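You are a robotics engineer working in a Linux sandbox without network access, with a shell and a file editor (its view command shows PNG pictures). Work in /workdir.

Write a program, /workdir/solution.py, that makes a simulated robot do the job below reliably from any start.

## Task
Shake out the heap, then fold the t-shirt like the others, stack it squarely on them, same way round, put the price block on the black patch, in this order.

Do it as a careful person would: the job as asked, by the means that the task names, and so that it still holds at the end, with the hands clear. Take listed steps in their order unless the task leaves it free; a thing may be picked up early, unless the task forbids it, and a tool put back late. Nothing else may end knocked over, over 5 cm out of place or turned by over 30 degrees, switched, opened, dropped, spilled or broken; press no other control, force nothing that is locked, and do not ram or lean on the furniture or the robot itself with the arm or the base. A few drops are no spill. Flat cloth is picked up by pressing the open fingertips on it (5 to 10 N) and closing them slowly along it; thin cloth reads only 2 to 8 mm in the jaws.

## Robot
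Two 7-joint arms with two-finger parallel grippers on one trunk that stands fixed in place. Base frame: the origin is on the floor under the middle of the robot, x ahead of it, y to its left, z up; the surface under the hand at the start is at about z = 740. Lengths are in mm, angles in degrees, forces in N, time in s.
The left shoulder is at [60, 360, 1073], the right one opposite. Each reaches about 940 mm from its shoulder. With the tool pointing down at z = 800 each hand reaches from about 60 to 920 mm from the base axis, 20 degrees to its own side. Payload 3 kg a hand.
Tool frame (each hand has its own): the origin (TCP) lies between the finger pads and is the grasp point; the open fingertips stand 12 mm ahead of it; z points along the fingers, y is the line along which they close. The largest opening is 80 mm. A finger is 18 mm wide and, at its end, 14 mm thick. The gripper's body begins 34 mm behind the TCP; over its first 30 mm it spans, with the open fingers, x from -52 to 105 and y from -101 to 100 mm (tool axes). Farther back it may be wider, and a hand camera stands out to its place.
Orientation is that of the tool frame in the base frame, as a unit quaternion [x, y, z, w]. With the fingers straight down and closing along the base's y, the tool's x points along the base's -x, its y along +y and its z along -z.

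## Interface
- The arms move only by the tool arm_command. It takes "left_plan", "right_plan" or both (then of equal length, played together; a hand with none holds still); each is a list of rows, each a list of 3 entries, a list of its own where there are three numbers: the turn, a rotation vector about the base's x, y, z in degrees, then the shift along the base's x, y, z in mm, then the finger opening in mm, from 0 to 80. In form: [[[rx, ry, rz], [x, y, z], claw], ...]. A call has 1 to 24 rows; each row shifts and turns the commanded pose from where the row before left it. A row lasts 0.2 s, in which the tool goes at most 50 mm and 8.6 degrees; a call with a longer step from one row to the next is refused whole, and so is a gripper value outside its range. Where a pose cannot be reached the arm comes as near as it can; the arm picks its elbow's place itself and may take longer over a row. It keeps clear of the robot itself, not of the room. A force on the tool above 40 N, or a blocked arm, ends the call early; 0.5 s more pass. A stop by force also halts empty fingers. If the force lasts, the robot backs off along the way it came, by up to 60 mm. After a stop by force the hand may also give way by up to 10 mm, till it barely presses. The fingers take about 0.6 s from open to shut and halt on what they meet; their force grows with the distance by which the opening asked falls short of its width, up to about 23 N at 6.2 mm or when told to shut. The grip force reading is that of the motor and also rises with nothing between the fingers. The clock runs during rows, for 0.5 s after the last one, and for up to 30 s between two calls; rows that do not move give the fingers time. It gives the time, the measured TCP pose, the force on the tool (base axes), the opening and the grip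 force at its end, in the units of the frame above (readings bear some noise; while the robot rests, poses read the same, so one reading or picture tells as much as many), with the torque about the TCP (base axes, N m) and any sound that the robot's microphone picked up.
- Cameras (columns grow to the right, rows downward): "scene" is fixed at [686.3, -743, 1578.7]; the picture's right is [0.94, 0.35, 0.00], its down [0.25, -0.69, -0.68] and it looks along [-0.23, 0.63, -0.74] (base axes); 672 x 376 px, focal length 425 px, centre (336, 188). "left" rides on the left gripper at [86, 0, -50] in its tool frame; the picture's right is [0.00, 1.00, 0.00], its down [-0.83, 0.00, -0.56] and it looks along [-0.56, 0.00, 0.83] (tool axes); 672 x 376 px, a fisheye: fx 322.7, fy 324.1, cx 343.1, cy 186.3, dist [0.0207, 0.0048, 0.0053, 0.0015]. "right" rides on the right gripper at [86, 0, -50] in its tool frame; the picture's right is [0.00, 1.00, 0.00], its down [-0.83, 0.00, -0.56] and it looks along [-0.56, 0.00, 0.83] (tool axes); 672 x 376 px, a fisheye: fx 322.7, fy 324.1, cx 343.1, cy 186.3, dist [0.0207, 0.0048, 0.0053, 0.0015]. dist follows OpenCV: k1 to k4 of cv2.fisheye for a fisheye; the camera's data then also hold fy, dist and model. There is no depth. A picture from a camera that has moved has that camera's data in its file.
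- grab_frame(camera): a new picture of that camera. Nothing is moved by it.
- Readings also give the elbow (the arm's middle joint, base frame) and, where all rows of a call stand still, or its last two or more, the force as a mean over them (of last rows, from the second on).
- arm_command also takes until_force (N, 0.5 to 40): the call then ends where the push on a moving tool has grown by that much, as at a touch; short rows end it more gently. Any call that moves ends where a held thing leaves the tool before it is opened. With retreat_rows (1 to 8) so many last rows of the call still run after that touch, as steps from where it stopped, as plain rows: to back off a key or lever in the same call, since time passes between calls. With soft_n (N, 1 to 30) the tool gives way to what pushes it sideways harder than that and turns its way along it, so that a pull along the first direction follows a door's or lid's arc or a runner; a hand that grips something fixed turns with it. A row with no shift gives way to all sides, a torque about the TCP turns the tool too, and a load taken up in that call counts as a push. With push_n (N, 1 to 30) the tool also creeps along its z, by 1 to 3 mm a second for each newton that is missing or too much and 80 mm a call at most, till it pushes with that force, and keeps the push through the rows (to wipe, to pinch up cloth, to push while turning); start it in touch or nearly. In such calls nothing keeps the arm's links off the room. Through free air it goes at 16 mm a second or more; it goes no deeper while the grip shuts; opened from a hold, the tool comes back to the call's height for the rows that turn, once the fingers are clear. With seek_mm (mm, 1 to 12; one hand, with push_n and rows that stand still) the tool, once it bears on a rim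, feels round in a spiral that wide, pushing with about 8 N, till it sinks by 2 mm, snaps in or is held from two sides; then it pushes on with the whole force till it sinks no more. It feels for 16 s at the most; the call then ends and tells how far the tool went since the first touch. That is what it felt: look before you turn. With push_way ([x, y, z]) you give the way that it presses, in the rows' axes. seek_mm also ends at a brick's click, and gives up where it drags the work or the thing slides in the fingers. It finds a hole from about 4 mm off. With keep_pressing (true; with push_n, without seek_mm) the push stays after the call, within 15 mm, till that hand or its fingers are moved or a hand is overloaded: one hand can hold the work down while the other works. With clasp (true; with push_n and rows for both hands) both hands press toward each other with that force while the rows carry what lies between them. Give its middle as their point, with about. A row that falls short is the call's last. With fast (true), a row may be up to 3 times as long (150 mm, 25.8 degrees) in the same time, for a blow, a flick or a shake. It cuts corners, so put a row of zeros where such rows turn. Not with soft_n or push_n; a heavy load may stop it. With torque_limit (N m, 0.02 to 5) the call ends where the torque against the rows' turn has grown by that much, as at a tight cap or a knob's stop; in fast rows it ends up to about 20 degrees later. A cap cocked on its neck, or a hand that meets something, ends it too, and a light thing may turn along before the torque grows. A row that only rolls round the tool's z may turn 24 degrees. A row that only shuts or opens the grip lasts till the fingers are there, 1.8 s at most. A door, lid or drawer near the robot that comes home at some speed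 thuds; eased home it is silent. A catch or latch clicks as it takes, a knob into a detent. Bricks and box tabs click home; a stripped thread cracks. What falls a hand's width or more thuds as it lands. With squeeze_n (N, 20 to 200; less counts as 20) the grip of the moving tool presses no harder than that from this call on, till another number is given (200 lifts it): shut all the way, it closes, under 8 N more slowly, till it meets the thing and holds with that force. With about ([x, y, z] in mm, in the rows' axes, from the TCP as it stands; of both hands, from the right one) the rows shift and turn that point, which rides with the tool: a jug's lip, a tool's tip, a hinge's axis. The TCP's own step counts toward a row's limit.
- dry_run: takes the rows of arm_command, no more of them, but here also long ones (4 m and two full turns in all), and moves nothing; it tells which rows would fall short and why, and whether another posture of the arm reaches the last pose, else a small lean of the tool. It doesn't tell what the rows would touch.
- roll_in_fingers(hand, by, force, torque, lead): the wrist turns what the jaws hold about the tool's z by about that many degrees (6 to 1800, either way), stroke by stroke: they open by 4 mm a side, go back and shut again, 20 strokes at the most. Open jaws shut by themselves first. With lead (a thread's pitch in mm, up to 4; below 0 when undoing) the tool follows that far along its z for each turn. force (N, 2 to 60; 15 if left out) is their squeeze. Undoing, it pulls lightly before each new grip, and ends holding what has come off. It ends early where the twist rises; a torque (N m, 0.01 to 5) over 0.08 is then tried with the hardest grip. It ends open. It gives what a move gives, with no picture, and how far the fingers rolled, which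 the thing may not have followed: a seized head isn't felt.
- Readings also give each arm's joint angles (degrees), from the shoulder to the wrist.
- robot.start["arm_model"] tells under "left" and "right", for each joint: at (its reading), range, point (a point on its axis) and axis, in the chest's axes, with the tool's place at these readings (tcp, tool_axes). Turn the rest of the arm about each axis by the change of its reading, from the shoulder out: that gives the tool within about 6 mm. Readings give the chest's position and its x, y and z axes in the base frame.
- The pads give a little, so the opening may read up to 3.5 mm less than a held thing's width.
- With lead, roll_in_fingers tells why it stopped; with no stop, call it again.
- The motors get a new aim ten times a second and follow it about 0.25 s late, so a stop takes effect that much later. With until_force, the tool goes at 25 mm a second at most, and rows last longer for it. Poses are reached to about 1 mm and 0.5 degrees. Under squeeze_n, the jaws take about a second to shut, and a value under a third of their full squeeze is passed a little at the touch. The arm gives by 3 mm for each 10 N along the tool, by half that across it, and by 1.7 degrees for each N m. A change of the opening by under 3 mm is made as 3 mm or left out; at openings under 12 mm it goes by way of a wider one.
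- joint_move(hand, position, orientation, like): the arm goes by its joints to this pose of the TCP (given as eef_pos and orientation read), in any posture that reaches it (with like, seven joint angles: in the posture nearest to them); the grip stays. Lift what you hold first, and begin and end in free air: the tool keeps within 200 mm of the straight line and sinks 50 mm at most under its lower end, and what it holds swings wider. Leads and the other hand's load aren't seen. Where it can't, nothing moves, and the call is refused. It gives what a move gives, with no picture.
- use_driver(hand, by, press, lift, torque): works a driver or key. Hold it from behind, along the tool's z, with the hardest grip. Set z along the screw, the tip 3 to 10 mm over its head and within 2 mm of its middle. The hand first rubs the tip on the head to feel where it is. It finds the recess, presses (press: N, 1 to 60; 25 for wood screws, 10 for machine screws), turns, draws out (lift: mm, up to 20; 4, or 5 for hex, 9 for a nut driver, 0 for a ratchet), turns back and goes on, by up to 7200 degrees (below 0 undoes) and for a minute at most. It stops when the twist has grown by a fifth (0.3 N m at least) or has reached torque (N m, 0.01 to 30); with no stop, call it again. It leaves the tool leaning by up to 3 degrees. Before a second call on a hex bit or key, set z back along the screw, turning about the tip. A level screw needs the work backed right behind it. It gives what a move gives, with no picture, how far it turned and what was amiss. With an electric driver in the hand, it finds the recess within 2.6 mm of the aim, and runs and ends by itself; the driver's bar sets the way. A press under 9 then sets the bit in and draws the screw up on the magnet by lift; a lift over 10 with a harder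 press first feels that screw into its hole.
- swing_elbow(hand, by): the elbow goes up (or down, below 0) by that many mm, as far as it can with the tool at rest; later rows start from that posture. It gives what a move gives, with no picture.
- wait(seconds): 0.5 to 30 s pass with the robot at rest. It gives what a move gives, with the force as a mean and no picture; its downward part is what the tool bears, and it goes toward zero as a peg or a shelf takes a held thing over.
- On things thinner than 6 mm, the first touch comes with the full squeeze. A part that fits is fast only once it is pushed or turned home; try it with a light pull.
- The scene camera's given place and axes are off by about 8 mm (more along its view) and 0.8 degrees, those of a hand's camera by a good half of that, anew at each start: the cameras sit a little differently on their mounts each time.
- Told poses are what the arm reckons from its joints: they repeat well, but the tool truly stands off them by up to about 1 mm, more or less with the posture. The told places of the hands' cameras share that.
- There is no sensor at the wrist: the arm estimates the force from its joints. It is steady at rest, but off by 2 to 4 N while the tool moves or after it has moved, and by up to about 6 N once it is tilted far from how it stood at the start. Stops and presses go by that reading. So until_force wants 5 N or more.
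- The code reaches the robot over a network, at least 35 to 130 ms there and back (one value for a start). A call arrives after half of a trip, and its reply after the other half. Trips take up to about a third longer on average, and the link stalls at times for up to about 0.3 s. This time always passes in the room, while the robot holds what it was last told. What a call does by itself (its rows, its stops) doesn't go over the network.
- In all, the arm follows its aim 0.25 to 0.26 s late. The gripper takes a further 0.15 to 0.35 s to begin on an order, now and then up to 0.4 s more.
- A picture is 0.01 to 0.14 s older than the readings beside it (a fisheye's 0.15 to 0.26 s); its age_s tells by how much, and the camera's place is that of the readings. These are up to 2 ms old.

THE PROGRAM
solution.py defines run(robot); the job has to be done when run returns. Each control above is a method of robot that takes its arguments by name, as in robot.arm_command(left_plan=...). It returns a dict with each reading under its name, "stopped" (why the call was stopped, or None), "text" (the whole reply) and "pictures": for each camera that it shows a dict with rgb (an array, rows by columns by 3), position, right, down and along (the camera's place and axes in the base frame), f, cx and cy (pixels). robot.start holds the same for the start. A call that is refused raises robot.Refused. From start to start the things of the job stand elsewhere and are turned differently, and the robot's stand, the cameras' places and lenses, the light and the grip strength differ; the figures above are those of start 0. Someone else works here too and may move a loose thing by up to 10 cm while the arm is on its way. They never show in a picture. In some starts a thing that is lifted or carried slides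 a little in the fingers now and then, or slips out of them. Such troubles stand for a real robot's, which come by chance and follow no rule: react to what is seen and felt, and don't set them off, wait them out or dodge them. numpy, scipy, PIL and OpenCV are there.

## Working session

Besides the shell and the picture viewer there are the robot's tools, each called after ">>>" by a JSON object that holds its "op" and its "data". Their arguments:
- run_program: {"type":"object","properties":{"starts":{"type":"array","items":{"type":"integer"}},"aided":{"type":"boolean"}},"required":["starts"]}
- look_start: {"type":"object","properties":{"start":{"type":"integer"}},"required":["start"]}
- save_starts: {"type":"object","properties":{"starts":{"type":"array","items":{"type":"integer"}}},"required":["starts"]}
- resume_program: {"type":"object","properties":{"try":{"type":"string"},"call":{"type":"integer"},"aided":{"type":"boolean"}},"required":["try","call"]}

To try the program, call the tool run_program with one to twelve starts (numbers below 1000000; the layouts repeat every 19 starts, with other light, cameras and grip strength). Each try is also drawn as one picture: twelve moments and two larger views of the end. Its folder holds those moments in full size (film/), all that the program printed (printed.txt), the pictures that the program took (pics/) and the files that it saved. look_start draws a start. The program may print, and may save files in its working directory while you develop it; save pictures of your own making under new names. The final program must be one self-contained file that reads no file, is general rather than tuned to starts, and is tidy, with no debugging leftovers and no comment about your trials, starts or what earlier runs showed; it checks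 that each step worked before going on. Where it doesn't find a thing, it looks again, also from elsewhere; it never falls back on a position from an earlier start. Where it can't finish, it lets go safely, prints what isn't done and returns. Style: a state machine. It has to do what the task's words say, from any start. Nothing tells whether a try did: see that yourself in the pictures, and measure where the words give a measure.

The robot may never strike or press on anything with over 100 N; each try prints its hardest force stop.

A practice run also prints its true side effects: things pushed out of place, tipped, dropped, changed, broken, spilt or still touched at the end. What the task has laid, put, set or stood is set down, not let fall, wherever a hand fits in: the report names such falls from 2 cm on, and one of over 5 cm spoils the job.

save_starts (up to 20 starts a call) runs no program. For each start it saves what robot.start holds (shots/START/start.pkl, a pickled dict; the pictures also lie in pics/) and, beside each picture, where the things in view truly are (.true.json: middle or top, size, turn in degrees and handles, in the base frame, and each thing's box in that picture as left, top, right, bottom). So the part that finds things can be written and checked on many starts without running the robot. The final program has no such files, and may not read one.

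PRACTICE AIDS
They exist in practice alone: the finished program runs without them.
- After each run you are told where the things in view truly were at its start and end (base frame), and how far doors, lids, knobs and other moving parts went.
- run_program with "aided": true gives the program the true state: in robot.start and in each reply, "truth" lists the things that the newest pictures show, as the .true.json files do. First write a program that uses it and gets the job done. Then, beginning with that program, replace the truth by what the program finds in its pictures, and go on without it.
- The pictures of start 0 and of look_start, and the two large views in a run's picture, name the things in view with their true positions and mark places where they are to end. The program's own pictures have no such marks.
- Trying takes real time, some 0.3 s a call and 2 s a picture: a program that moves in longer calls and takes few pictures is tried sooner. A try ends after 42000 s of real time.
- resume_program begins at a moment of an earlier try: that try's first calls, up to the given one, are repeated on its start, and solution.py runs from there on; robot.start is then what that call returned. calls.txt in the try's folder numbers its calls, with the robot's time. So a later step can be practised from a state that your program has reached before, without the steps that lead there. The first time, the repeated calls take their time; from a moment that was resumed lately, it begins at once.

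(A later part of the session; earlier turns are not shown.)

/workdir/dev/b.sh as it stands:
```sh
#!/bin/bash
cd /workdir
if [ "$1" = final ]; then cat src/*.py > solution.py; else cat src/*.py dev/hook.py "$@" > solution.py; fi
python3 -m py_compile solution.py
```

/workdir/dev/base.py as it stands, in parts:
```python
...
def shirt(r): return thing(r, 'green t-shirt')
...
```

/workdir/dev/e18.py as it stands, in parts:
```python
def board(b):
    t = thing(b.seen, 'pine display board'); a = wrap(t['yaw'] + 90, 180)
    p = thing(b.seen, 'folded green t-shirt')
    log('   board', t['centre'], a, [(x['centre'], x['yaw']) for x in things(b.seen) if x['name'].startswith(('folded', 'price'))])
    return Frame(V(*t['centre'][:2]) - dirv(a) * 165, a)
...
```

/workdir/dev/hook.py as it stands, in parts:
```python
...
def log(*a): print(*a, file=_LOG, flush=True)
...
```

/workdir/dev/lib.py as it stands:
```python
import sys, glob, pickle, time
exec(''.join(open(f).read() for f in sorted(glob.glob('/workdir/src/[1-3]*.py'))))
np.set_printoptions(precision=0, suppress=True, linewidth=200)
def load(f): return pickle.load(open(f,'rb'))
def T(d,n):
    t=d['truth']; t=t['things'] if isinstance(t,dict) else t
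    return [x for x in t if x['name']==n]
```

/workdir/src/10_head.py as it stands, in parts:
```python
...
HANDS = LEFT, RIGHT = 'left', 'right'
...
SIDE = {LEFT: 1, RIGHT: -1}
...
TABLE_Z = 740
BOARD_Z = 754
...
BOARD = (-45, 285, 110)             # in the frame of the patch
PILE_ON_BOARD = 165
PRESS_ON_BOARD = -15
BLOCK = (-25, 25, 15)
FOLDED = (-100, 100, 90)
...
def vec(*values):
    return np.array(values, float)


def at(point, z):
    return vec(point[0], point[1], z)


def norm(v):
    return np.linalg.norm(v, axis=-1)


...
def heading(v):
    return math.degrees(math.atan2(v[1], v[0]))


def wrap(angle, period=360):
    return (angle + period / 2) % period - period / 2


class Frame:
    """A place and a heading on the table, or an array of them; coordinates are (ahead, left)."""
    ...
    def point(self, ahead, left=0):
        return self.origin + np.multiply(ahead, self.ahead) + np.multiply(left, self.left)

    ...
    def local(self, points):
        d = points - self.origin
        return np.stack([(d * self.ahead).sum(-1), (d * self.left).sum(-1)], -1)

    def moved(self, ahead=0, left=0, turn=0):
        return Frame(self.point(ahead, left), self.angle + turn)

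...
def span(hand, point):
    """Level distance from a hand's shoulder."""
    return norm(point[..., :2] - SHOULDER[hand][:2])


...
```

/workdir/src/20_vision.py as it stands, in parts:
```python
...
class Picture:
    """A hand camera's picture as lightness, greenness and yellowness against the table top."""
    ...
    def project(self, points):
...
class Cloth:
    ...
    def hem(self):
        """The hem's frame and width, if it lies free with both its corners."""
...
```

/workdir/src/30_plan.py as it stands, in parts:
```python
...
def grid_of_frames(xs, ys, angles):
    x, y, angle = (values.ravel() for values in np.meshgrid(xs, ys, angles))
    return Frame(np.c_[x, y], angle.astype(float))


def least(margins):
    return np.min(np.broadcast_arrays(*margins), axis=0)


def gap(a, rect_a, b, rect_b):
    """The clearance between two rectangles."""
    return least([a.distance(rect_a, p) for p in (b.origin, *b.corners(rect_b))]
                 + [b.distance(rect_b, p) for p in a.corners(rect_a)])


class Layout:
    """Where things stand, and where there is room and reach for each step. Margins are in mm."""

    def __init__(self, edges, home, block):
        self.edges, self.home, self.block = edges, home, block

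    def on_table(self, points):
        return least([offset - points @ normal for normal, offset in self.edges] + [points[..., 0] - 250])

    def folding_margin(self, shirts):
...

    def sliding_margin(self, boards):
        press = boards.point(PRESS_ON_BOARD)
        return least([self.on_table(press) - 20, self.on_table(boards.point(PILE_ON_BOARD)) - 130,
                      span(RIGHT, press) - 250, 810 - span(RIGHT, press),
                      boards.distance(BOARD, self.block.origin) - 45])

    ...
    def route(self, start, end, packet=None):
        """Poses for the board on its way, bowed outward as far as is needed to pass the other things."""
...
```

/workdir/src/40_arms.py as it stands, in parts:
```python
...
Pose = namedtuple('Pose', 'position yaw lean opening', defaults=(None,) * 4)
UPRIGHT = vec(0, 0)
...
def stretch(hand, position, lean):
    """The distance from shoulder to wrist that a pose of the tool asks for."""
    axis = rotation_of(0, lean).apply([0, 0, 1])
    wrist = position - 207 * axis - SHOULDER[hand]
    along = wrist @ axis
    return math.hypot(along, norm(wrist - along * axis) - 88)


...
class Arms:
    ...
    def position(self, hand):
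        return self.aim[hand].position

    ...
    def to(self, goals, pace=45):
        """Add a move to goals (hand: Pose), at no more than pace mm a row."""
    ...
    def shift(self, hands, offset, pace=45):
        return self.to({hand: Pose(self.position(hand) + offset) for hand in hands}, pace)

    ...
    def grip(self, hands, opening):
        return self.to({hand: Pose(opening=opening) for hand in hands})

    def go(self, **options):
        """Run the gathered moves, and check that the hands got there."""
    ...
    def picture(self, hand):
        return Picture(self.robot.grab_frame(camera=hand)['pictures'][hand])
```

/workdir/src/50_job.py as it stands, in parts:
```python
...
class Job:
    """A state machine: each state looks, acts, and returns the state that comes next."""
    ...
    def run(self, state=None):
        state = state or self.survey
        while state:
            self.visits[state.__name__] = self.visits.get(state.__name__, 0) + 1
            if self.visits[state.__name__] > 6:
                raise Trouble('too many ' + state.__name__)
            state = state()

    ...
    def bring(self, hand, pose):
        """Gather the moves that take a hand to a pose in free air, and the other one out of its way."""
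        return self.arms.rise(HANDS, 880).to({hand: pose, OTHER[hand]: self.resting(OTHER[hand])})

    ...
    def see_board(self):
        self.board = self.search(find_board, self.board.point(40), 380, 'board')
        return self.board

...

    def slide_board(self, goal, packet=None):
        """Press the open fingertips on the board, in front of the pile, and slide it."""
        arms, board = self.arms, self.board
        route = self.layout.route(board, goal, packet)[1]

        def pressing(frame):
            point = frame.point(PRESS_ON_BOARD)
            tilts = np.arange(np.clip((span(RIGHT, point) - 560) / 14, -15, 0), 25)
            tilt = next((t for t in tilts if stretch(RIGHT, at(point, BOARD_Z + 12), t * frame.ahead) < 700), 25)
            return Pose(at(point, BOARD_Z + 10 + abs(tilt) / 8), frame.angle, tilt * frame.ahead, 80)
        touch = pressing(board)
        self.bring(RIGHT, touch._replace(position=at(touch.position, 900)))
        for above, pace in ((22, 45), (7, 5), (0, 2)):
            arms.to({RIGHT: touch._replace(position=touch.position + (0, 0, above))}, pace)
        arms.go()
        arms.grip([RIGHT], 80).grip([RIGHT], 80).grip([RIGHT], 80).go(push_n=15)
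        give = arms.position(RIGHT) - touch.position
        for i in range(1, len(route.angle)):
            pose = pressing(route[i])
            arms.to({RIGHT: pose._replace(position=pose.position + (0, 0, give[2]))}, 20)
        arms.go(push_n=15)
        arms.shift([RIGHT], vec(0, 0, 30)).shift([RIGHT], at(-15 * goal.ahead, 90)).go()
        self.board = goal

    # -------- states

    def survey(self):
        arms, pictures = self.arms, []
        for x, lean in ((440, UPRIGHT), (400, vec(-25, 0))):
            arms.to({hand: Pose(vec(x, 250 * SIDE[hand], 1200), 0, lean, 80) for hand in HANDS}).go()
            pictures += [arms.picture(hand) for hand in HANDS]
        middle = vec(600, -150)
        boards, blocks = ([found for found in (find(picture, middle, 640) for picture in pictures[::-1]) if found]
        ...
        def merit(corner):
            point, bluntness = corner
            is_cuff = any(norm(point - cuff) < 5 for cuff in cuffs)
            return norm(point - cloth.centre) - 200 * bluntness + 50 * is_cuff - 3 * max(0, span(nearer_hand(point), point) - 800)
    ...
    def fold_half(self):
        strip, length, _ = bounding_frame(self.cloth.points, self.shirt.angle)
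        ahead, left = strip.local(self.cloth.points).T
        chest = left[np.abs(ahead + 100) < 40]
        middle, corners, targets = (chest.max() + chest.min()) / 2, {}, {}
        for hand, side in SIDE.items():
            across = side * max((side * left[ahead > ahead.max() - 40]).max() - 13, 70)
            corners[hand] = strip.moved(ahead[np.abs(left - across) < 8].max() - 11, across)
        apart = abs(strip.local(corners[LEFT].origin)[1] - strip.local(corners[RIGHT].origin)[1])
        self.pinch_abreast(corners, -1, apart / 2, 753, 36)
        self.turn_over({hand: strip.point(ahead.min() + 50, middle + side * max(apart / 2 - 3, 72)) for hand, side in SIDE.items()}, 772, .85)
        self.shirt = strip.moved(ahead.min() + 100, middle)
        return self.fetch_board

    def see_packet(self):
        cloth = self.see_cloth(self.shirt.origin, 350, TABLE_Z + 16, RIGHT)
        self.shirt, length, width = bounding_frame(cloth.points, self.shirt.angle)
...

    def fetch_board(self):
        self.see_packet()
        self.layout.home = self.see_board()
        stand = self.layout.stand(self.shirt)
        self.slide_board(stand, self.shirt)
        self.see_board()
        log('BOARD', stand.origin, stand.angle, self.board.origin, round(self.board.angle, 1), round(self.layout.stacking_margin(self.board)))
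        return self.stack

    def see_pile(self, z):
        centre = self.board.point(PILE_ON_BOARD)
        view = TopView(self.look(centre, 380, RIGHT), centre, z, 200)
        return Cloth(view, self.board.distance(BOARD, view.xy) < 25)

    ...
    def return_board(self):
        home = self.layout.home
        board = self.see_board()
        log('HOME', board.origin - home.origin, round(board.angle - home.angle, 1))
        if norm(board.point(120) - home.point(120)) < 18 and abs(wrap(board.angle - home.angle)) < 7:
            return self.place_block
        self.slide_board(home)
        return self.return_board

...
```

>>> {"op": "run_program", "data": {"starts": [0,2,3], "aided": true}}

```text
start 0: the program ran to its end; ended at 144 s after 157 calls; force stops 0; side effects: stall board was pushed out of place; picture: runs/032_start0/film.png
truly, at the start (base frame, mm): green t-shirt middle [748.0, 158.0, 775.0], its own corners (two of the hem, then the upper outer ends) [[649.0, 172.0, 742.0], [728.0, 127.0, 741.0], [791.0, 66.0, 741.0], [750.0, 262.0, 741.0]], the middle of its top edge [853.0, 161.0, 748.0], 23% lying open; price block middle [343.0, -235.0, 755.0], turned -92.0 degrees; black patch top [413.0, -412.0, 754.0], turned -90.0 degrees; folded green t-shirt middle [578.0, -417.0, 782.0], turned -89.0 degrees; pine display board middle [533.0, -413.0, 747.0], turned -90.0 degrees; folded green t-shirt middle [584.0, -411.0, 762.0], turned -92.0 degrees
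truly, at the end (base frame, mm): green t-shirt middle [748.0, 158.0, 775.0], its own corners (two of the hem, then the upper outer ends) [[649.0, 172.0, 742.0], [728.0, 127.0, 741.0], [791.0, 66.0, 741.0], [750.0, 262.0, 741.0]], the middle of its top edge [853.0, 161.0, 748.0], 23% lying open; price block middle [343.0, -235.0, 755.0], turned -92.0 degrees; black patch top [516.0, -407.0, 754.0], turned -89.0 degrees; folded green t-shirt middle [680.0, -409.0, 782.0], turned -88.0 degrees; pine display board middle [636.0, -405.0, 747.0], turned -89.0 degrees; folded green t-shirt middle [686.0, -403.0, 762.0], turned -91.0 degrees

start 2: the program ran to its end; ended at 144 s after 160 calls; force stops 0; side effects: stall board was pushed out of place; picture: runs/032_start2/film.png
truly, at the start (base frame, mm): green t-shirt middle [664.0, 80.0, 775.0], its own corners (two of the hem, then the upper outer ends) [[580.0, 27.0, 742.0], [669.0, 44.0, 741.0], [756.0, 38.0, 741.0], [599.0, 161.0, 741.0]], the middle of its top edge [743.0, 150.0, 748.0], 23% lying open; price block middle [315.0, -329.0, 755.0], turned -98.0 degrees; black patch top [337.0, -526.0, 754.0], turned -98.0 degrees; folded green t-shirt middle [499.0, -553.0, 782.0], turned -97.0 degrees; pine display board middle [455.0, -543.0, 747.0], turned -98.0 degrees; folded green t-shirt middle [504.0, -549.0, 762.0], turned -99.0 degrees
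truly, at the end (base frame, mm): green t-shirt middle [664.0, 80.0, 775.0], its own corners (two of the hem, then the upper outer ends) [[580.0, 27.0, 742.0], [669.0, 44.0, 741.0], [756.0, 38.0, 741.0], [599.0, 161.0, 741.0]], the middle of its top edge [743.0, 150.0, 748.0], 23% lying open; price block middle [315.0, -329.0, 755.0], turned -98.0 degrees; black patch top [428.0, -529.0, 754.0], turned -97.0 degrees; folded green t-shirt middle [588.0, -556.0, 782.0], turned -97.0 degrees; folded green t-shirt middle [594.0, -552.0, 762.0], turned -100.0 degrees; pine display board middle [547.0, -544.0, 747.0], turned -97.0 degrees

start 3: the program ran to its end; ended at 57 s after 60 calls; force stops 0; side effects: stall board was pushed out of place; picture: runs/032_start3/film.png
truly, at the start (base frame, mm): green t-shirt middle [660.0, 389.0, 775.0], its own corners (two of the hem, then the upper outer ends) [[617.0, 299.0, 742.0], [683.0, 362.0, 741.0], [760.0, 403.0, 741.0], [562.0, 423.0, 741.0]], the middle of its top edge [689.0, 490.0, 748.0], 23% lying open; price block middle [616.0, -195.0, 755.0], turned -60.0 degrees; black patch top [835.0, -304.0, 754.0], turned -35.0 degrees
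truly, at the end (base frame, mm): green t-shirt middle [660.0, 389.0, 775.0], its own corners (two of the hem, then the upper outer ends) [[617.0, 299.0, 742.0], [683.0, 362.0, 741.0], [760.0, 403.0, 741.0], [562.0, 423.0, 741.0]], the middle of its top edge [689.0, 490.0, 748.0], 23% lying open; price block middle [616.0, -195.0, 755.0], turned -60.0 degrees; black patch top [777.0, -217.0, 754.0], turned -37.0 degrees; folded green t-shirt middle [880.0, -88.0, 782.0], turned -36.0 degrees; pine display board middle [849.0, -121.0, 747.0], turned -37.0 degrees; folded green t-shirt middle [876.0, -78.0, 762.0], turned -38.0 degrees
CRASH Trouble('a hand did not get to its place')
```

```bash
cd /workdir; for d in runs/032_*; do echo $d; grep -E "^DRAG|TROUBLE|Error|DRY" $d/log.txt | cut -c1-220; done
```

```text
runs/032_start0
DRAG N 15 pace 20 cmd [100.   0.] 0.0 got [98. -0.] 0.0 F ([-13.0, -1.3, 27.0], [0.1, -0.09, 0.04])
DRAG N 15 pace 20 cmd [  0. 120.] 0.0 got [  3. 102.] -11.3 F ([-0.7, -6.8, 15.7], [-0.79, -0.34, 0.02])
DRAG N 15 pace 20 cmd [  17. -100.] 11.3 got [ 15. -91.] 11.3 F ([0.1, 5.7, 13.5], [0.04, -0.01, 0.21])
DRAG N 22 pace 20 cmd [  0. 120.] 0.0 got [  2. 117.] -2.1 F ([-2.0, -12.8, 22.7], [0.05, -0.51, -0.21])
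DRAG N 22 pace 20 cmd [   3. -126.] 2.1 got [   3. -121.] 2.1 F ([-2.8, 10.8, 26.0], [0.01, -0.24, 0.19])
DRAG N 22 pace 8 cmd [  0. 120.] 0.0 got [  0. 113.] 0.0 F ([-0.1, -9.1, 22.3], [0.02, -0.21, -0.11])
DRAG N 22 pace 8 cmd [  -1. -118.] 0.0 got [   2. -111.] 0.0 F ([-1.1, 9.7, 23.5], [0.1, -0.27, 0.35])
DRAG N 22 pace 20 cmd [  0. 120.] -10.0 got [  1. 117.] -9.0 F ([-1.1, -10.7, 18.9], [-0.01, -0.45, -0.18])
DRAG N 22 pace 20 cmd [  16. -124.] 9.0 got [  17. -111.] 9.0 F ([-0.2, 10.7, 18.0], [0.48, -0.3, 0.24])
DRAG N 15 pace 20 cmd [  0. 120.] -20.0 got [ -2. 109.] -14.0 F ([-2.3, -7.3, 11.2], [-0.48, -0.25, 0.07])
DRAG N 15 pace 20 cmd [  29. -118.] 14.0 got [  28. -116.] 14.0 F ([-0.4, 7.0, 14.5], [0.01, -0.24, 0.27])
DRAG N 22 pace 20 cmd [  0. 120.] 12.0 got [  3. 103.] -3.2 F ([-1.3, -1.4, 21.4], [-0.47, -0.53, -0.08])
DRAG N 22 pace 20 cmd [   3. -106.] 3.2 got [   4. -103.] 3.2 F ([-2.0, 9.9, 20.2], [-0.12, -0.39, 0.36])
DRAG N 26 pace 30 cmd [  0. 120.] 0.0 got [  2. 116.] 0.0 F ([-1.5, -9.0, 25.2], [0.02, -0.38, -0.32])
DRAG N 26 pace 30 cmd [  -3. -119.] 0.0 got [   1. -113.] 0.0 F ([0.1, 9.3, 25.2], [-0.07, -0.3, 0.48])
runs/032_start2
DRAG N 15 pace 20 cmd [100.  -0.] 0.0 got [89.  1.] 0.2 F ([-10.6, -0.3, 25.1], [0.26, -0.16, 0.07])
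DRAG N 15 pace 20 cmd [  0. 120.] 0.0 got [-1. 96.] -12.8 F ([-1.5, -6.8, 11.9], [-0.3, 0.1, -0.04])
DRAG N 15 pace 20 cmd [ 22. -93.] 12.8 got [ 16. -81.] 10.6 F ([2.9, 5.4, 13.0], [0.52, -0.13, 0.04])
DRAG N 22 pace 20 cmd [ -0. 120.] 0.0 got [ -1. 100.] -9.6 F ([-0.9, -1.0, 18.7], [-0.57, -0.01, -0.07])
DRAG N 22 pace 20 cmd [  24. -110.] 11.7 got [ 20. -99.] 11.5 F ([2.4, 5.9, 24.4], [0.71, -0.14, 0.07])
DRAG N 22 pace 8 cmd [  0. 120.] 0.0 got [ 2. 85.] -3.5 F ([0.1, -7.7, 20.4], [-0.83, -0.12, 0.02])
DRAG N 22 pace 8 cmd [  5. -96.] 3.7 got [  5. -71.] 4.4 F ([1.3, 8.7, 22.0], [0.86, -0.24, 0.13])
DRAG N 22 pace 20 cmd [  0. 120.] -10.0 got [ 1. 99.] -11.5 F ([0.7, -3.5, 17.1], [-0.6, 0.04, 0.06])
DRAG N 22 pace 20 cmd [  22. -122.] 10.8 got [  18. -110.] 11.1 F ([0.7, 4.3, 20.4], [0.64, -0.21, -0.17])
DRAG N 15 pace 20 cmd [  0. 120.] -20.0 got [ -2. 103.] -15.8 F ([0.4, -3.4, 12.6], [-0.36, 0.07, 0.14])
DRAG N 15 pace 20 cmd [  36. -110.] 15.6 got [ 28. -95.] 13.2 F ([0.6, 6.6, 17.0], [0.58, -0.16, -0.02])
DRAG N 22 pace 20 cmd [  0. 120.] 12.0 got [-3. 96.] -9.3 F ([-0.9, -5.6, 22.2], [-0.47, -0.21, -0.02])
DRAG N 22 pace 20 cmd [  26. -110.] 11.7 got [ 22. -98.] 10.5 F ([0.2, 2.5, 23.8], [0.81, -0.27, 0.13])
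DRAG N 26 pace 30 cmd [ -0. 120.] 0.0 got [ 1. 95.] -8.4 F ([-1.9, -7.8, 26.6], [-0.56, 0.1, -0.17])
DRAG N 26 pace 30 cmd [  16. -107.] 9.5 got [ 15. -97.] 10.0 F ([0.4, 6.4, 25.1], [0.97, -0.07, 0.09])
runs/032_start3
DRAG N 15 pace 20 cmd [ 30. -30.] 0.0 got [ 33. -27.] 1.5 F ([-0.7, -1.7, 9.9], [0.1, 0.32, 0.28])
DRAG N 15 pace 20 cmd [ 20. 120.] 0.0 got [ 14. 110.] -6.5 F ([8.1, -1.9, 15.4], [0.12, 0.23, -0.12])
DRAG N 15 pace 20 cmd [  -1. -111.] 6.5 got [   1. -104.] 10.5 F ([-4.5, 5.9, 13.2], [0.09, -0.04, 0.03])
```

```bash
cd /workdir; grep -E "drag|DRAG" runs/032_start2/log.txt | grep -v look | sed 's/|l [^|]*//' | cut -c1-170 | sed -n 13,36p; grep -E "drag|DRAG|>>" runs/032_start3/log.txt | grep -v look | sed 's/|l [^|]*//' | cut -c1-200 | tail -12
```

```text
#33 [36s 32] drag |r [412,-540,767] Fz13.0 w79.9 q[-17,20,-8,148,1,24,-19] Ey-426
#36 pic 06_drag right 860.0 0.23 [[580, 27, 742], [669, 44, 741], [756, 38, 741], [599, 161, 741], [743, 150, 748]]
DRAG N 15 pace 20 cmd [ 22. -93.] 12.8 got [ 16. -81.] 10.6 F ([2.9, 5.4, 13.0], [0.52, -0.13, 0.04])
#38 [42s 38] drag |r [410,-527,768] Fz11.6 w79.9 q[-15,19,-9,148,0,25,-14] Ey-418
#40 [44s 39] drag |r [410,-527,768] Fz17.2 w79.9 q[-15,19,-9,148,0,25,-14] Ey-418
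#42 [47s 41] drag |r [430,-410,767] Fz18.7 w79.9 q[-3,18,-4,150,2,24,2] Ey-375
#45 pic 07_drag right 860.0 0.23 [[580, 27, 742], [669, 44, 741], [756, 38, 741], [599, 161, 741], [743, 150, 748]]
DRAG N 22 pace 20 cmd [ -0. 120.] 0.0 got [ -1. 100.] -9.6 F ([-0.9, -1.0, 18.7], [-0.57, -0.01, -0.07])
#47 [53s 47] drag |r [425,-427,768] Fz6.2 w79.9 q[-6,18,-4,150,8,26,2] Ey-383
#49 [55s 48] drag |r [425,-426,768] Fz17.2 w79.9 q[-6,18,-4,151,8,25,2] Ey-383
#51 [57s 50] drag |r [412,-540,767] Fz24.4 w79.9 q[-17,20,-9,147,1,24,-19] Ey-425
#54 pic 08_drag right 860.0 0.23 [[580, 27, 742], [669, 44, 741], [756, 38, 741], [599, 161, 741], [743, 150, 748]]
DRAG N 22 pace 20 cmd [  24. -110.] 11.7 got [ 20. -99.] 11.5 F ([2.4, 5.9, 24.4], [0.71, -0.14, 0.07])
#56 [64s 56] drag |r [411,-530,768] Fz9.7 w79.9 q[-14,19,-10,148,1,24,-16] Ey-417
#58 [65s 57] drag |r [411,-530,768] Fz15.9 w79.9 q[-14,19,-10,148,1,24,-16] Ey-417
#60 [71s 61] drag |r [429,-412,768] Fz20.4 w79.9 q[-2,18,-5,151,2,24,-1] Ey-373
#63 pic 09_drag right 860.0 0.23 [[580, 27, 742], [669, 44, 741], [756, 38, 741], [599, 161, 741], [743, 150, 748]]
DRAG N 22 pace 8 cmd [  0. 120.] 0.0 got [ 2. 85.] -3.5 F ([0.1, -7.7, 20.4], [-0.83, -0.12, 0.02])
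#65 [77s 66] drag |r [425,-445,768] Fz9.9 w79.9 q[-6,18,-6,150,4,25,-4] Ey-387
#67 [79s 68] drag |r [425,-445,768] Fz18.4 w79.9 q[-6,18,-6,150,4,25,-4] Ey-387
#69 [84s 71] drag |r [412,-539,767] Fz22.0 w79.9 q[-16,20,-9,148,2,24,-19] Ey-423
#72 pic 10_drag right 860.0 0.23 [[580, 27, 742], [669, 44, 741], [756, 38, 741], [599, 161, 741], [743, 150, 748]]
DRAG N 22 pace 8 cmd [  5. -96.] 3.7 got [  5. -71.] 4.4 F ([1.3, 8.7, 22.0], [0.86, -0.24, 0.13])
#74 [90s 77] drag |r [415,-517,768] Fz9.6 w79.9 q[-12,19,-10,149,0,24,-15] Ey-411
#39 pic 09_drag right 860.0 0.23 [[617, 299, 742], [683, 362, 741], [760, 403, 741], [562, 423, 741], [689, 490, 748]]
DRAG N 15 pace 20 cmd [ 20. 120.] 0.0 got [ 14. 110.] -6.5 F ([8.1, -1.9, 15.4], [0.12, 0.23, -0.12])
#41 [43s 39] drag |r [784,-234,767] Fz6.4 w80.0 q[8,57,3,76,-3,47,-39] Ey-314
#43 [45s 40] drag |r [784,-234,767] Fz15.1 w80.0 q[8,57,3,76,-3,47,-39] Ey-314
#45 [48s 42] drag |r [871,-306,769] Fz13.2 w80.0 q[-6,71,14,54,3,46,-61] Ey-375
#48 pic 10_drag right 860.0 0.23 [[617, 299, 742], [683, 362, 741], [760, 403, 741], [562, 423, 741], [689, 490, 748]]
DRAG N 15 pace 20 cmd [  -1. -111.] 6.5 got [   1. -104.] 10.5 F ([-4.5, 5.9, 13.2], [0.09, -0.04, 0.03])
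#50 [55s 50] drag |r [868,-303,769] Fz4.2 w80.0 q[-6,71,15,54,3,47,-65] Ey-375
#52 [56s 52] drag |r [870,-303,769] Fz13.7 w80.0 q[-6,72,14,52,3,48,-65] Ey-374
#54 [59s 54] drag |r [780,-225,766] Fz22.4 w78.8 q[7,57,5,77,-5,46,-47] Ey-316
    b = drag(b, b.moved(0 if near else 20, 120, turn), N, pace)
  File "solution.py", line 999, in drag
```

```bash
cd /workdir
cat > dev/x3.py <<'E'
def main(robot):
    job = Job(robot); arms = job.arms
    arms.to({LEFT: Pose(vec(520, 130, 1000), 0, UPRIGHT, 80), RIGHT: Pose(vec(520, -170, 1000), 90, vec(0, 50), 80)}).go()
    arms.picture(RIGHT)
    arms.to({LEFT: Pose(vec(520, 130, 1000), -90, UPRIGHT, 80)}).go()
    arms.picture(RIGHT)
    arms.to({LEFT: Pose(vec(520, 130, 1000), -45, UPRIGHT, 80)}).go()
    arms.picture(RIGHT)
E
dev/b.sh dev/x3.py
```

```text
(no output)
```

>>> {"op": "run_program", "data": {"starts": [0], "aided": true}}

```text
start 0: the program ran to its end; ended at 9 s after 9 calls; force stops 0; side effects: none; picture: runs/033_start0/film.png
truly, at the start (base frame, mm): green t-shirt middle [748.0, 158.0, 775.0], its own corners (two of the hem, then the upper outer ends) [[649.0, 172.0, 742.0], [728.0, 127.0, 741.0], [791.0, 66.0, 741.0], [750.0, 262.0, 741.0]], the middle of its top edge [853.0, 161.0, 748.0], 23% lying open; price block middle [343.0, -235.0, 755.0], turned -92.0 degrees; black patch top [413.0, -412.0, 754.0], turned -90.0 degrees; folded green t-shirt middle [578.0, -417.0, 782.0], turned -89.0 degrees; pine display board middle [533.0, -413.0, 747.0], turned -90.0 degrees; folded green t-shirt middle [584.0, -411.0, 762.0], turned -92.0 degrees
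truly, at the end (base frame, mm): green t-shirt middle [748.0, 158.0, 775.0], its own corners (two of the hem, then the upper outer ends) [[649.0, 172.0, 742.0], [728.0, 127.0, 741.0], [791.0, 66.0, 741.0], [750.0, 262.0, 741.0]], the middle of its top edge [853.0, 161.0, 748.0], 23% lying open; price block middle [343.0, -235.0, 755.0], turned -92.0 degrees; black patch top [413.0, -412.0, 754.0], turned -90.0 degrees; folded green t-shirt middle [578.0, -417.0, 782.0], turned -89.0 degrees; folded green t-shirt middle [584.0, -411.0, 762.0], turned -92.0 degrees; pine display board middle [533.0, -413.0, 747.0], turned -90.0 degrees
```

```bash
cd /workdir; cat > /tmp/a.py <<'E'
exec(open('/workdir/dev/lib.py').read())
from PIL import Image
p=Picture(load('runs/033_start0/v_01_.pkl')['pic']); im=cv2.resize(p.data['rgb'],None,fx=2,fy=2,interpolation=cv2.INTER_CUBIC)
for y in (130,):
  for x in range(-100,61,20):
    for z in range(-20,121,20):
        c,r=p.project(np.array([[520.+x,y,1000+z]])); cv2.circle(im,(int(c[0]*2),int(r[0]*2)),2,(255,0,0) if x and z else (0,0,255),-1)
Image.fromarray(im[::-1,::-1]).save('/tmp/m.png')
E
python3 /tmp/a.py
```

```text
(no output)
```

View /tmp/m.png

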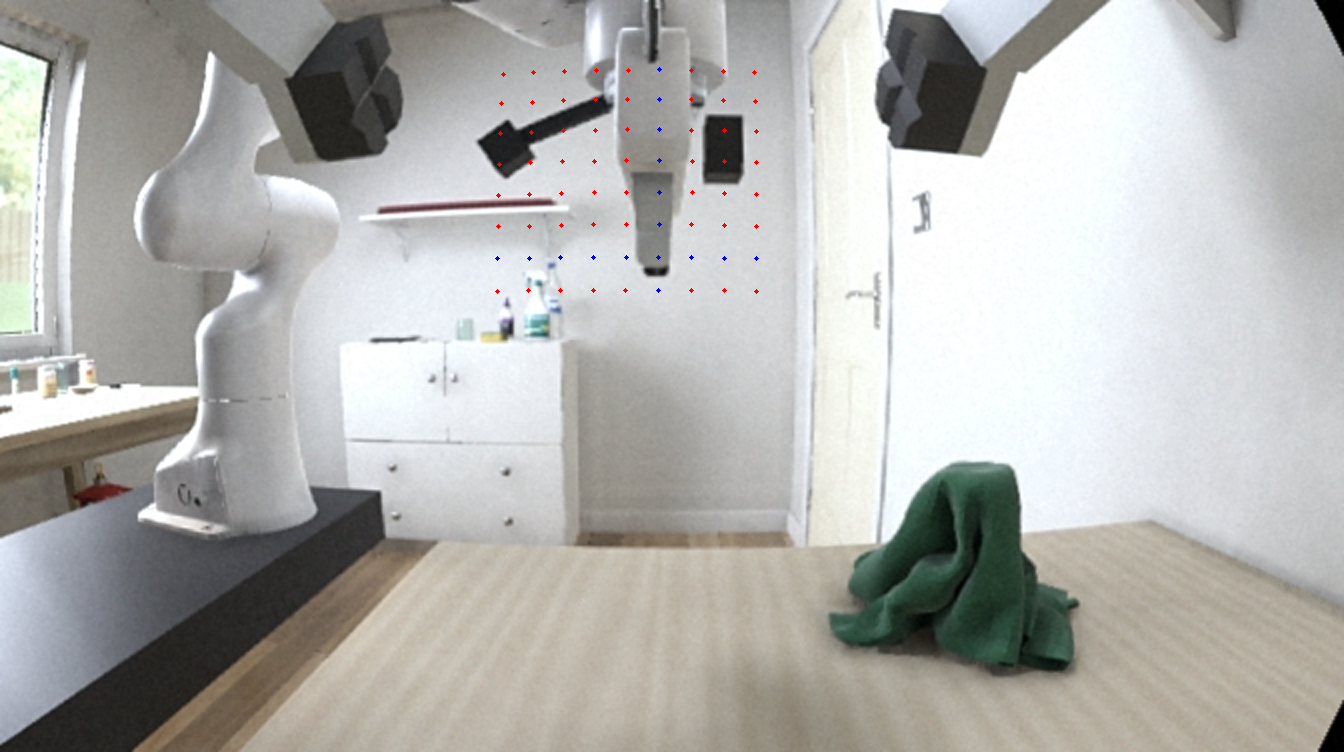

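```bash
cd /workdir
python3 - <<'E'
p='/workdir/src/30_plan.py'; s=open(p).read()
a=s.index("    def sliding_margin")
s=s[:a]+'''    def sliding_margin(self, boards, packet=None):
        press = boards.point(PRESS_ON_BOARD)
        margins = [self.on_table(press) - 20, self.on_table(boards.point(PILE_ON_BOARD)) - 130,
                   span(RIGHT, press) - 250, 820 - span(RIGHT, press), gap(boards, BOARD, self.block, BLOCK) - 15]
        return least(margins + [gap(boards, BOARD, packet, FOLDED) - 15] if packet else margins)

    def stacking_margin(self, boards, packet):
        piles = boards.moved(PILE_ON_BOARD)
        margins = [self.sliding_margin(boards, packet)]
        for hand in HANDS:
            margins += [905 - span(hand, piles.point(110, 78 * SIDE[hand])), span(hand, piles.point(-85, 78 * SIDE[hand])) - 440]
        return least(margins)

    def stands(self):
        """Places to which the board can be slid, with the cost of each."""
        home = self.home
        xs, ys = np.arange(350, 760, 10), np.arange(-450, 200, 10)
        if pushable(home):
            boards = grid_of_frames(xs, ys, home.angle + np.arange(0, 25, 6))
            boards = boards[boards.angle - home.angle < .1 * home.local(boards.origin)[:, 1]]
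        else:
            boards = grid_of_frames(xs, ys, home.angle)
            boards = Frame(boards.origin, home.angle - TRAIL * home.local(boards.origin)[:, 1])
        margin = self.stacking_margin(boards, None)
        boards = boards[margin >= min(0, margin.max() - 20)]
        return boards, .03 * norm(boards.origin - home.origin) + .15 * np.abs(boards.angle - home.angle)

    def work_frame(self):
        """Where to spread the shirt: the frame heads from its middle toward its hem."""
        shirts = grid_of_frames(np.arange(450, 760, 10), np.arange(-300, 400, 10), np.arange(-30, 31, 5))
        score = np.minimum(self.folding_margin(shirts), 30) - .2 * np.abs(shirts.angle)
        boards, cost = self.stands()

        def total(i):
            return score[i] + (np.minimum(self.stacking_margin(boards, shirts[i].moved(-95, -15)), 20) - cost).max() / 2
        return shirts[max(np.argsort(-score)[:400], key=total)]

    def turning_place(self, stand, packet):
        """How far the board has to go ahead from its home before it can pass sideways, and the margin then."""
        def margin(out):
            start = self.home.moved(out)
            slant = wrap(heading(stand.point(BOARD_MIDDLE) - start.point(BOARD_MIDDLE)) - (start.angle + stand.angle) / 2 - 90)
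            return min(self.sliding_margin(between(start, stand), packet).min(), 20) - .03 * out - .3 * abs(slant) * pushable(self.home)
        out = max(range(0, 161, 10), key=margin)
        return self.home.moved(out), margin(out)

    def stand(self, packet):
        """Where to slide the board for stacking this folded shirt."""
        boards, cost = self.stands()
        score = np.minimum(self.stacking_margin(boards, packet), 30) - cost
        return boards[max(np.argsort(-score)[:40], key=lambda i: score[i] + self.turning_place(boards[i], packet)[1])]

'''
s=s.replace('''class Layout:''','''def between(start, end):
    """Poses of the board on the straight way from one to another."""
    share = np.linspace(0, 1, 9)
    first, last = start.point(BOARD_MIDDLE), end.point(BOARD_MIDDLE)
    return Frame(first + share[:, None] * (last - first), start.angle + share * wrap(end.angle - start.angle)).moved(-BOARD_MIDDLE)


def pushable(board):
    """Whether the right hand reaches the middle of both long sides of the board."""
    return all(span(RIGHT, board.point(BOARD_MIDDLE + 50, side * 120)) < 740 for side in (1, -1))


class Layout:''')
open(p,'w').write(s)
p='/workdir/src/10_head.py'; s=open(p).read()
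s=s.replace("PRESS_ON_BOARD = -15\n","BOARD_MIDDLE = 120\nPRESS_ON_BOARD = -15\nTRAIL = .08                         # its turn for each mm that it is dragged sideways by the patch\n")
open(p,'w').write(s)
E
cat > /tmp/a.py <<'E'
exec(open('/workdir/dev/lib.py').read())
D=load('dev/layouts.pkl')
for k,(edges,po,pa,bo,ba,heap) in D.items():
    L=Layout(edges,Frame(po,pa),Frame(bo,ba)); t=time.time()
    w=L.work_frame(); t1=time.time()-t; p=w.moved(-95); s=L.stand(p); v,m=L.turning_place(s,p)
    print(int(k)-19,'patch',po,pa,pushable(L.home),'work',w.origin,w.angle,round(L.folding_margin(w)),'stand',s.origin,round(s.angle),round(L.stacking_margin(s,p)),'local',L.home.local(s.origin),'out',L.home.local(v.origin)[0].round(),round(m),'t',round(t1,1),round(time.time()-t-t1,1))
E
python3 /tmp/a.py
```

```text
0 patch [ 413. -412.] 0.0 True work [600.  10.] 0.0 41 stand [ 450. -280.] 0 30 local [ 37. 132.] out 40.0 18 t 2.0 0.3
1 patch [ 780. -320.] 44.0 False work [590. 220.] -25.0 32 stand [580. -20.] 16 28 local [ 65. 355.] out 150.0 -12 t 0.4 0.3
2 patch [ 337. -526.] -8.0 True work [590. -40.] 0.0 39 stand [ 440. -350.] 10 35 local [ 78. 189.] out 110.0 17 t 1.9 0.4
3 patch [ 835. -304.] 55.0 False work [600. 220.] -30.0 31 stand [570. -20.] 25 25 local [ 81. 380.] out 90.0 -14 t 0.4 0.3
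4 patch [ 805. -335.] 51.0 False work [580. 200.] -25.0 33 stand [580. -30.] 22 23 local [ 95. 367.] out 140.0 -17 t 0.4 0.3
5 patch [ 831. -316.] 49.0 False work [590. 190.] -20.0 32 stand [590. -50.] 20 24 local [ 43. 356.] out 100.0 -19 t 0.4 0.3
6 patch [ 342. -414.] -6.0 True work [570.  10.] 0.0 67 stand [ 450. -280.] 0 30 local [ 93. 145.] out 100.0 17 t 2.1 0.4
7 patch [ 405. -427.] -6.0 True work [590.  40.] 0.0 39 stand [ 480. -210.] -6 31 local [ 52. 224.] out 50.0 18 t 2.0 0.3
8 patch [ 800. -281.] 36.0 False work [590. 190.] -20.0 32 stand [600. -40.] 11 23 local [-20. 313.] out 110.0 -12 t 0.5 0.3
9 patch [ 825. -307.] 47.0 False work [600. 220.] -30.0 30 stand [570. -10.] 16 22 local [ 43. 389.] out 90.0 -13 t 0.4 0.3
10 patch [ 810. -255.] 49.0 False work [570. 250.] -25.0 30 stand [570.  20.] 20 14 local [ 50. 362.] out 110.0 -15 t 0.4 0.3
11 patch [ 383. -473.] 6.0 True work [550. -20.] 0.0 47 stand [ 430. -380.] 12 31 local [56. 88.] out 60.0 18 t 2.3 0.4
12 patch [ 404. -445.] -4.0 True work [590.  60.] 0.0 30 stand [ 480. -220.] -4 32 local [ 60. 230.] out 60.0 18 t 2.0 0.4
13 patch [ 392. -460.] -1.0 True work [560. -10.] 0.0 36 stand [ 480. -280.] 5 32 local [ 85. 182.] out 90.0 17 t 2.0 0.4
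14 patch [ 359. -447.] -4.0 True work [530. -20.] 0.0 31 stand [ 440. -330.] 8 31 local [ 73. 122.] out 80.0 17 t 2.2 0.4
15 patch [ 827. -314.] 55.0 False work [590. 220.] -25.0 33 stand [570. -20.] 25 23 local [ 93. 379.] out 110.0 -15 t 0.4 0.3
16 patch [ 345. -668.] 0.0 True work [ 590. -150.] 15.0 32 stand [ 420. -450.] 18 18 local [ 75. 218.] out 110.0 14 t 1.4 0.4
17 patch [ 793. -296.] 43.0 False work [590. 190.] -20.0 32 stand [600. -30.] 17 13 local [ 40. 326.] out 110.0 3 t 0.5 0.3
18 patch [ 764. -170.] 41.0 False work [540. 330.] -30.0 22 stand [540. 100.] 13 17 local [  8. 351.] out 140.0 -33 t 0.3 0.3
```

```bash
cd /workdir; python3 - <<'E'
p='/workdir/src/30_plan.py'; s=open(p).read()
a=s.index("    def turning_place")
s=s[:a]+'''    def route(self, stand, packet):
        """Waypoints from the board's home to a stand, bowed ahead to pass the other things, and their merit."""
        home, routes = self.home, []
        for out in range(0, 161, 20):
            for back in (0,) if pushable(home) else range(0, 121, 30):
                legs = [home, home.moved(out), Frame(stand.origin + back * home.ahead, stand.angle), stand]
                slant = wrap(heading(stand.point(BOARD_MIDDLE) - legs[1].point(BOARD_MIDDLE)) - (home.angle + stand.angle) / 2 - 90)
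                margin = min(self.sliding_margin(between(*legs[1:3]), packet).min(), 20)
                routes.append((legs, margin - .03 * (out + back) - .3 * abs(slant) * pushable(home)))
        return max(routes, key=lambda route: route[1])

    def route_to_stack(self, packet):
        """The route to the best place for stacking this folded shirt."""
        boards, cost = self.stands()
        score = np.minimum(self.stacking_margin(boards, packet), 30) - cost
        routes = {i: self.route(boards[i], packet) for i in np.argsort(-score)[:20]}
        return routes[max(routes, key=lambda i: score[i] + routes[i][1])][0]

'''
open(p,'w').write(s)
E
cat > /tmp/a.py <<'E'
exec(open('/workdir/dev/lib.py').read())
D=load('dev/layouts.pkl')
for k,(edges,po,pa,bo,ba,heap) in D.items():
    L=Layout(edges,Frame(po,pa),Frame(bo,ba)); t=time.time()
    w=L.work_frame(); t1=time.time()-t; p=w.moved(-95); r=L.route_to_stack(p); s=r[-1]
    print(int(k)-19,'patch',po,pa,'work',w.origin,w.angle,round(L.folding_margin(w)),'stand',s.origin,round(s.angle),round(L.stacking_margin(s,p)),'local',[L.home.local(x.origin).round().tolist() for x in r[1:]],[round(L.sliding_margin(between(a,b),p).min()) for a,b in zip(r,r[1:])],'t',round(t1,1),round(time.time()-t-t1,1))
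E
python3 /tmp/a.py
```

```text
0 patch [ 413. -412.] 0.0 work [600.  10.] 0.0 41 stand [ 450. -280.] 0 30 local [[40.0, 0.0], [37.0, 132.0], [37.0, 132.0]] [28, 31, 31] t 2.0 0.1
1 patch [ 780. -320.] 44.0 work [590. 220.] -25.0 32 stand [580. -20.] 16 28 local [[40.0, 0.0], [185.0, 355.0], [65.0, 355.0]] [40, 10, -4] t 0.4 0.4
2 patch [ 337. -526.] -8.0 work [590. -40.] 0.0 39 stand [ 440. -350.] 10 35 local [[100.0, 0.0], [78.0, 189.0], [78.0, 189.0]] [42, 35, 37] t 1.9 0.1
3 patch [ 835. -304.] 55.0 work [600. 220.] -30.0 31 stand [570. -20.] 25 25 local [[60.0, -0.0], [111.0, 380.0], [81.0, 380.0]] [14, 9, 9] t 0.4 0.4
4 patch [ 805. -335.] 51.0 work [580. 200.] -25.0 33 stand [580. -40.] 22 23 local [[60.0, 0.0], [148.0, 361.0], [88.0, 361.0]] [44, 3, 3] t 0.4 0.4
5 patch [ 831. -316.] 49.0 work [590. 190.] -20.0 32 stand [590. -50.] 20 24 local [[0.0, 0.0], [103.0, 356.0], [43.0, 356.0]] [49, -1, -1] t 0.4 0.4
6 patch [ 342. -414.] -6.0 work [570.  10.] 0.0 67 stand [ 450. -280.] 0 30 local [[100.0, 0.0], [93.0, 145.0], [93.0, 145.0]] [22, 71, 72] t 2.2 0.1
7 patch [ 405. -427.] -6.0 work [590.  40.] 0.0 39 stand [ 480. -210.] -6 31 local [[40.0, -0.0], [52.0, 224.0], [52.0, 224.0]] [18, 24, 31] t 2.0 0.1
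8 patch [ 800. -281.] 36.0 work [590. 190.] -20.0 32 stand [600. -40.] 11 23 local [[0.0, 0.0], [70.0, 313.0], [-20.0, 313.0]] [25, 23, 4] t 0.5 0.4
9 patch [ 825. -307.] 47.0 work [600. 220.] -30.0 30 stand [580. -10.] 16 24 local [[60.0, 0.0], [80.0, 382.0], [50.0, 382.0]] [20, 5, 9] t 0.4 0.5
10 patch [ 810. -255.] 49.0 work [570. 250.] -25.0 30 stand [570.  10.] 21 18 local [[20.0, 0.0], [103.0, 355.0], [43.0, 355.0]] [50, 5, 5] t 0.4 0.5
11 patch [ 383. -473.] 6.0 work [550. -20.] 0.0 47 stand [ 430. -380.] 12 31 local [[60.0, 0.0], [56.0, 88.0], [56.0, 88.0]] [79, 34, 34] t 2.4 0.1
12 patch [ 404. -445.] -4.0 work [590.  60.] 0.0 30 stand [ 480. -220.] -4 32 local [[60.0, 0.0], [60.0, 230.0], [60.0, 230.0]] [44, 32, 32] t 2.1 0.1
13 patch [ 392. -460.] -1.0 work [560. -10.] 0.0 36 stand [ 480. -310.] 11 30 local [[100.0, 0.0], [85.0, 152.0], [85.0, 152.0]] [17, 30, 30] t 2.1 0.1
14 patch [ 359. -447.] -4.0 work [530. -20.] 0.0 31 stand [ 440. -330.] 8 31 local [[80.0, -0.0], [73.0, 122.0], [73.0, 122.0]] [44, 49, 49] t 2.2 0.1
15 patch [ 827. -314.] 55.0 work [590. 220.] -25.0 33 stand [560. -40.] 25 29 local [[80.0, 0.0], [131.0, 376.0], [71.0, 376.0]] [10, 6, 6] t 0.4 0.4
16 patch [ 345. -668.] 0.0 work [ 590. -150.] 15.0 32 stand [ 420. -450.] 18 18 local [[100.0, 0.0], [75.0, 218.0], [75.0, 218.0]] [33, 18, 18] t 1.5 0.1
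17 patch [ 793. -296.] 43.0 work [590. 190.] -20.0 32 stand [590. -50.] 18 25 local [[20.0, -0.0], [139.0, 318.0], [19.0, 318.0]] [10, 14, -3] t 0.5 0.4
18 patch [ 764. -170.] 41.0 work [540. 330.] -30.0 22 stand [540. 100.] 13 17 local [[80.0, 0.0], [128.0, 351.0], [8.0, 351.0]] [22, 26, 7] t 0.3 0.4
```

```bash
cd /workdir; python3 - <<'E'
p='/workdir/src/30_plan.py'; s=open(p).read()
a=s.index("    def stands(self)")
s=s[:a]+'''    def stands(self, start):
        """Places in reach of both hands to which the board can be slid, with the cost of each."""
        xs, ys = np.arange(350, 760, 10), np.arange(-500, 200, 10)
        if pushable(start):
            boards = grid_of_frames(xs, ys, start.angle + np.arange(0, 25, 6))
            boards = boards[boards.angle - start.angle <= np.maximum(.1 * start.local(boards.origin)[:, 1], 1)]
        else:
            boards = grid_of_frames(xs, ys, start.angle)
            boards = Frame(boards.origin, start.angle - TRAIL * start.local(boards.origin)[:, 1])
        margin = self.stacking_margin(boards, None)
        boards = boards[margin >= min(0, margin.max() - 20)]
        return boards, .03 * norm(boards.origin - start.origin) + .15 * np.abs(boards.angle - start.angle)

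    def work_frame(self):
        """Where to spread the shirt: the frame heads from its middle toward its hem."""
        shirts = grid_of_frames(np.arange(450, 760, 10), np.arange(-300, 400, 10), np.arange(-30, 31, 5))
        score = np.minimum(self.folding_margin(shirts), 30) - .2 * np.abs(shirts.angle)
        boards, cost = self.stands(self.home)

        def total(i):
            return score[i] + (np.minimum(self.stacking_margin(boards, shirts[i].moved(-95, -15)), 20) - cost).max() / 2
        return shirts[max(np.argsort(-score)[:400], key=total)]

    def route(self, start, goal, packet):
        """The board's next stop on its way to a goal, bowed ahead to pass the other things, and the way's merit."""
        if abs(self.home.left @ (goal.origin - start.origin)) < 45:
            return goal, 20
        routes = []
        for out in range(0, 151, 30):
            for back in range(0, 151, 30):
                first, last = (Frame(frame.origin + bow * self.home.ahead, frame.angle) for frame, bow in ((start, out), (goal, back)))
                poses, travel = between(first, last), last.point(BOARD_MIDDLE) - first.point(BOARD_MIDDLE)
                slant = wrap(heading(travel) - (start.angle + goal.angle) / 2 - 90, 180)
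                merit = min(self.sliding_margin(poses, packet).min(), 20) - .03 * (out + back) - .3 * max(abs(slant) - 12, 0) * pushable(start)
                routes.append((first if out else poses[4 if norm(travel) > 250 else -1], merit))
        return max(routes, key=lambda route: route[1])

    def toward_stand(self, start, packet):
        """The board's next stop on its way to the best place for stacking this folded shirt."""
        boards, cost = self.stands(start)
        score = np.minimum(self.stacking_margin(boards, packet), 30) - cost
        routes = {i: self.route(start, boards[i], packet) for i in np.argsort(-score)[:20]}
        return routes[max(routes, key=lambda i: score[i] + routes[i][1])][0]

'''
open(p,'w').write(s)
p='/workdir/src/50_job.py'; s=open(p).read()
a=s.index("    def slide_board"); b=s.index("    # -------- states")
s=s[:a]+'''    # -------- moving the board

    def slide_board(self, goal, left_is_free):
        board = self.board
        travel = board.moved(turn=wrap(goal.angle - board.angle) / 2).local(board.origin + goal.point(BOARD_MIDDLE) - board.point(BOARD_MIDDLE))
        if abs(travel[1]) > abs(travel[0]) and pushable(board) and pushable(goal) and (travel[1] > 0 or left_is_free):
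            self.push_board(goal, travel)
        else:
            self.drag_board(goal)
        log('SLIDE', board.origin, round(board.angle), '->', goal.origin, round(goal.angle))
        self.board = goal

    def push_board(self, goal, travel):
        """Push a long side of the board with both fingertips, at the place that turns it as wanted."""
        arms, board, side = self.arms, self.board, np.sign(travel[1])
        offset = np.clip((400 * wrap(goal.angle - board.angle) - side * BOARD[2] * travel[0]) / travel[1], -60, 60)

        def pushing(frame, clear=0, z=TABLE_Z + 17):
            point = frame.point(BOARD_MIDDLE + offset, -side * (BOARD[2] + 11 + clear))
            return {RIGHT: Pose(at(point, z), frame.angle - 90 * side, 18 * side * frame.left, 80)}
        self.bring(RIGHT, pushing(board, 20, 900)[RIGHT])
        arms.to(pushing(board, 20, TABLE_Z + 35)).to(pushing(board, 20), 5).to(pushing(board), 7)
        poses = between(board, goal)
        for i in range(1, len(poses.angle)):
            arms.to(pushing(poses[i]), 15)
        arms.to(pushing(goal, 20, TABLE_Z + 22)).to(pushing(goal, 30, 880)).go()

    def drag_board(self, goal):
        """Press both fingertips on the black patch and draw the board along."""
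        arms, board = self.arms, self.board
        trailing = -8 * np.sign(board.local(goal.origin)[1])

        def pressing(frame, above=0):
            point = frame.point(PRESS_ON_BOARD, trailing)
            tilts = np.arange(np.clip((span(RIGHT, point) - 560) / 14, -15, 0), 25)
            tilt = next((t for t in tilts if stretch(RIGHT, at(point, BOARD_Z + 12), t * frame.ahead) < 700), 25)
            return {RIGHT: Pose(at(point, BOARD_Z + 10 + abs(tilt) / 8 + above), frame.angle, tilt * frame.ahead, 66)}
        self.bring(RIGHT, pressing(board, 135)[RIGHT])
        arms.to(pressing(board, 22)).to(pressing(board, 7), 5).to(pressing(board), 2).go()
        arms.grip([RIGHT], 66).grip([RIGHT], 66).grip([RIGHT], 66).go(push_n=15)
        give = arms.position(RIGHT)[2] - pressing(board)[RIGHT].position[2]
        arms.to(pressing(goal, give), 22).go(push_n=21)
        arms.shift([RIGHT], vec(0, 0, 30)).shift([RIGHT], at(-15 * goal.ahead, 90)).go()

'''+s[b:]
a=s.index("    def fetch_board"); b=s.index("    def see_pile")
s=s[:a]+'''    def check_packet(self):
        self.see_packet()
        self.layout.home = self.see_board()
        return self.fetch_board

    def fetch_board(self):
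        """Slide the board, stop by stop, to where both hands reach the pile."""
        margin = self.layout.stacking_margin(self.board, self.shirt)
        log('BOARD', self.board.origin, round(self.board.angle, 1), round(margin), round(gap(self.board, BOARD, self.shirt, FOLDED)), round(gap(self.board, BOARD, self.layout.block, BLOCK)))
        if margin > -3 * self.visits['fetch_board']:
            return self.stack
        self.slide_board(self.layout.toward_stand(self.board, self.shirt), False)
        self.see_board()
        return self.fetch_board

'''+s[b:]
s=s.replace("""middle)
        return self.fetch_board

    def see_packet""","""middle)
        return self.check_packet

    def see_packet""")
s=s.replace("""        log('HOME', board.origin - home.origin, round(board.angle - home.angle, 1))
        if norm(board.point(120) - home.point(120)) < 18 and abs(wrap(board.angle - home.angle)) < 7:
            return self.place_block
        self.slide_board(home)
""","""        log('HOME', home.local(board.point(BOARD_MIDDLE)) - (120, 0), round(board.angle - home.angle, 1))
        if norm(board.point(BOARD_MIDDLE) - home.point(BOARD_MIDDLE)) < 18 and abs(wrap(board.angle - home.angle)) < 10:
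            return self.place_block
        self.slide_board(self.layout.route(board, home, None)[0], True)
""").replace("self.visits[state.__name__] > 6","self.visits[state.__name__] > 8")
open(p,'w').write(s)
E
cat > dev/x4.py <<'E'
def _choose(self):
    self.shirt = self.work.moved(-95); self.layout.home = self.see_board()
    return self.fetch_board
def _stack(self): return self.return_board
Job.choose_corner = _choose; Job.stack = _stack
E
dev/b.sh dev/x4.py dev/full.py
```

```text
(no output)
```

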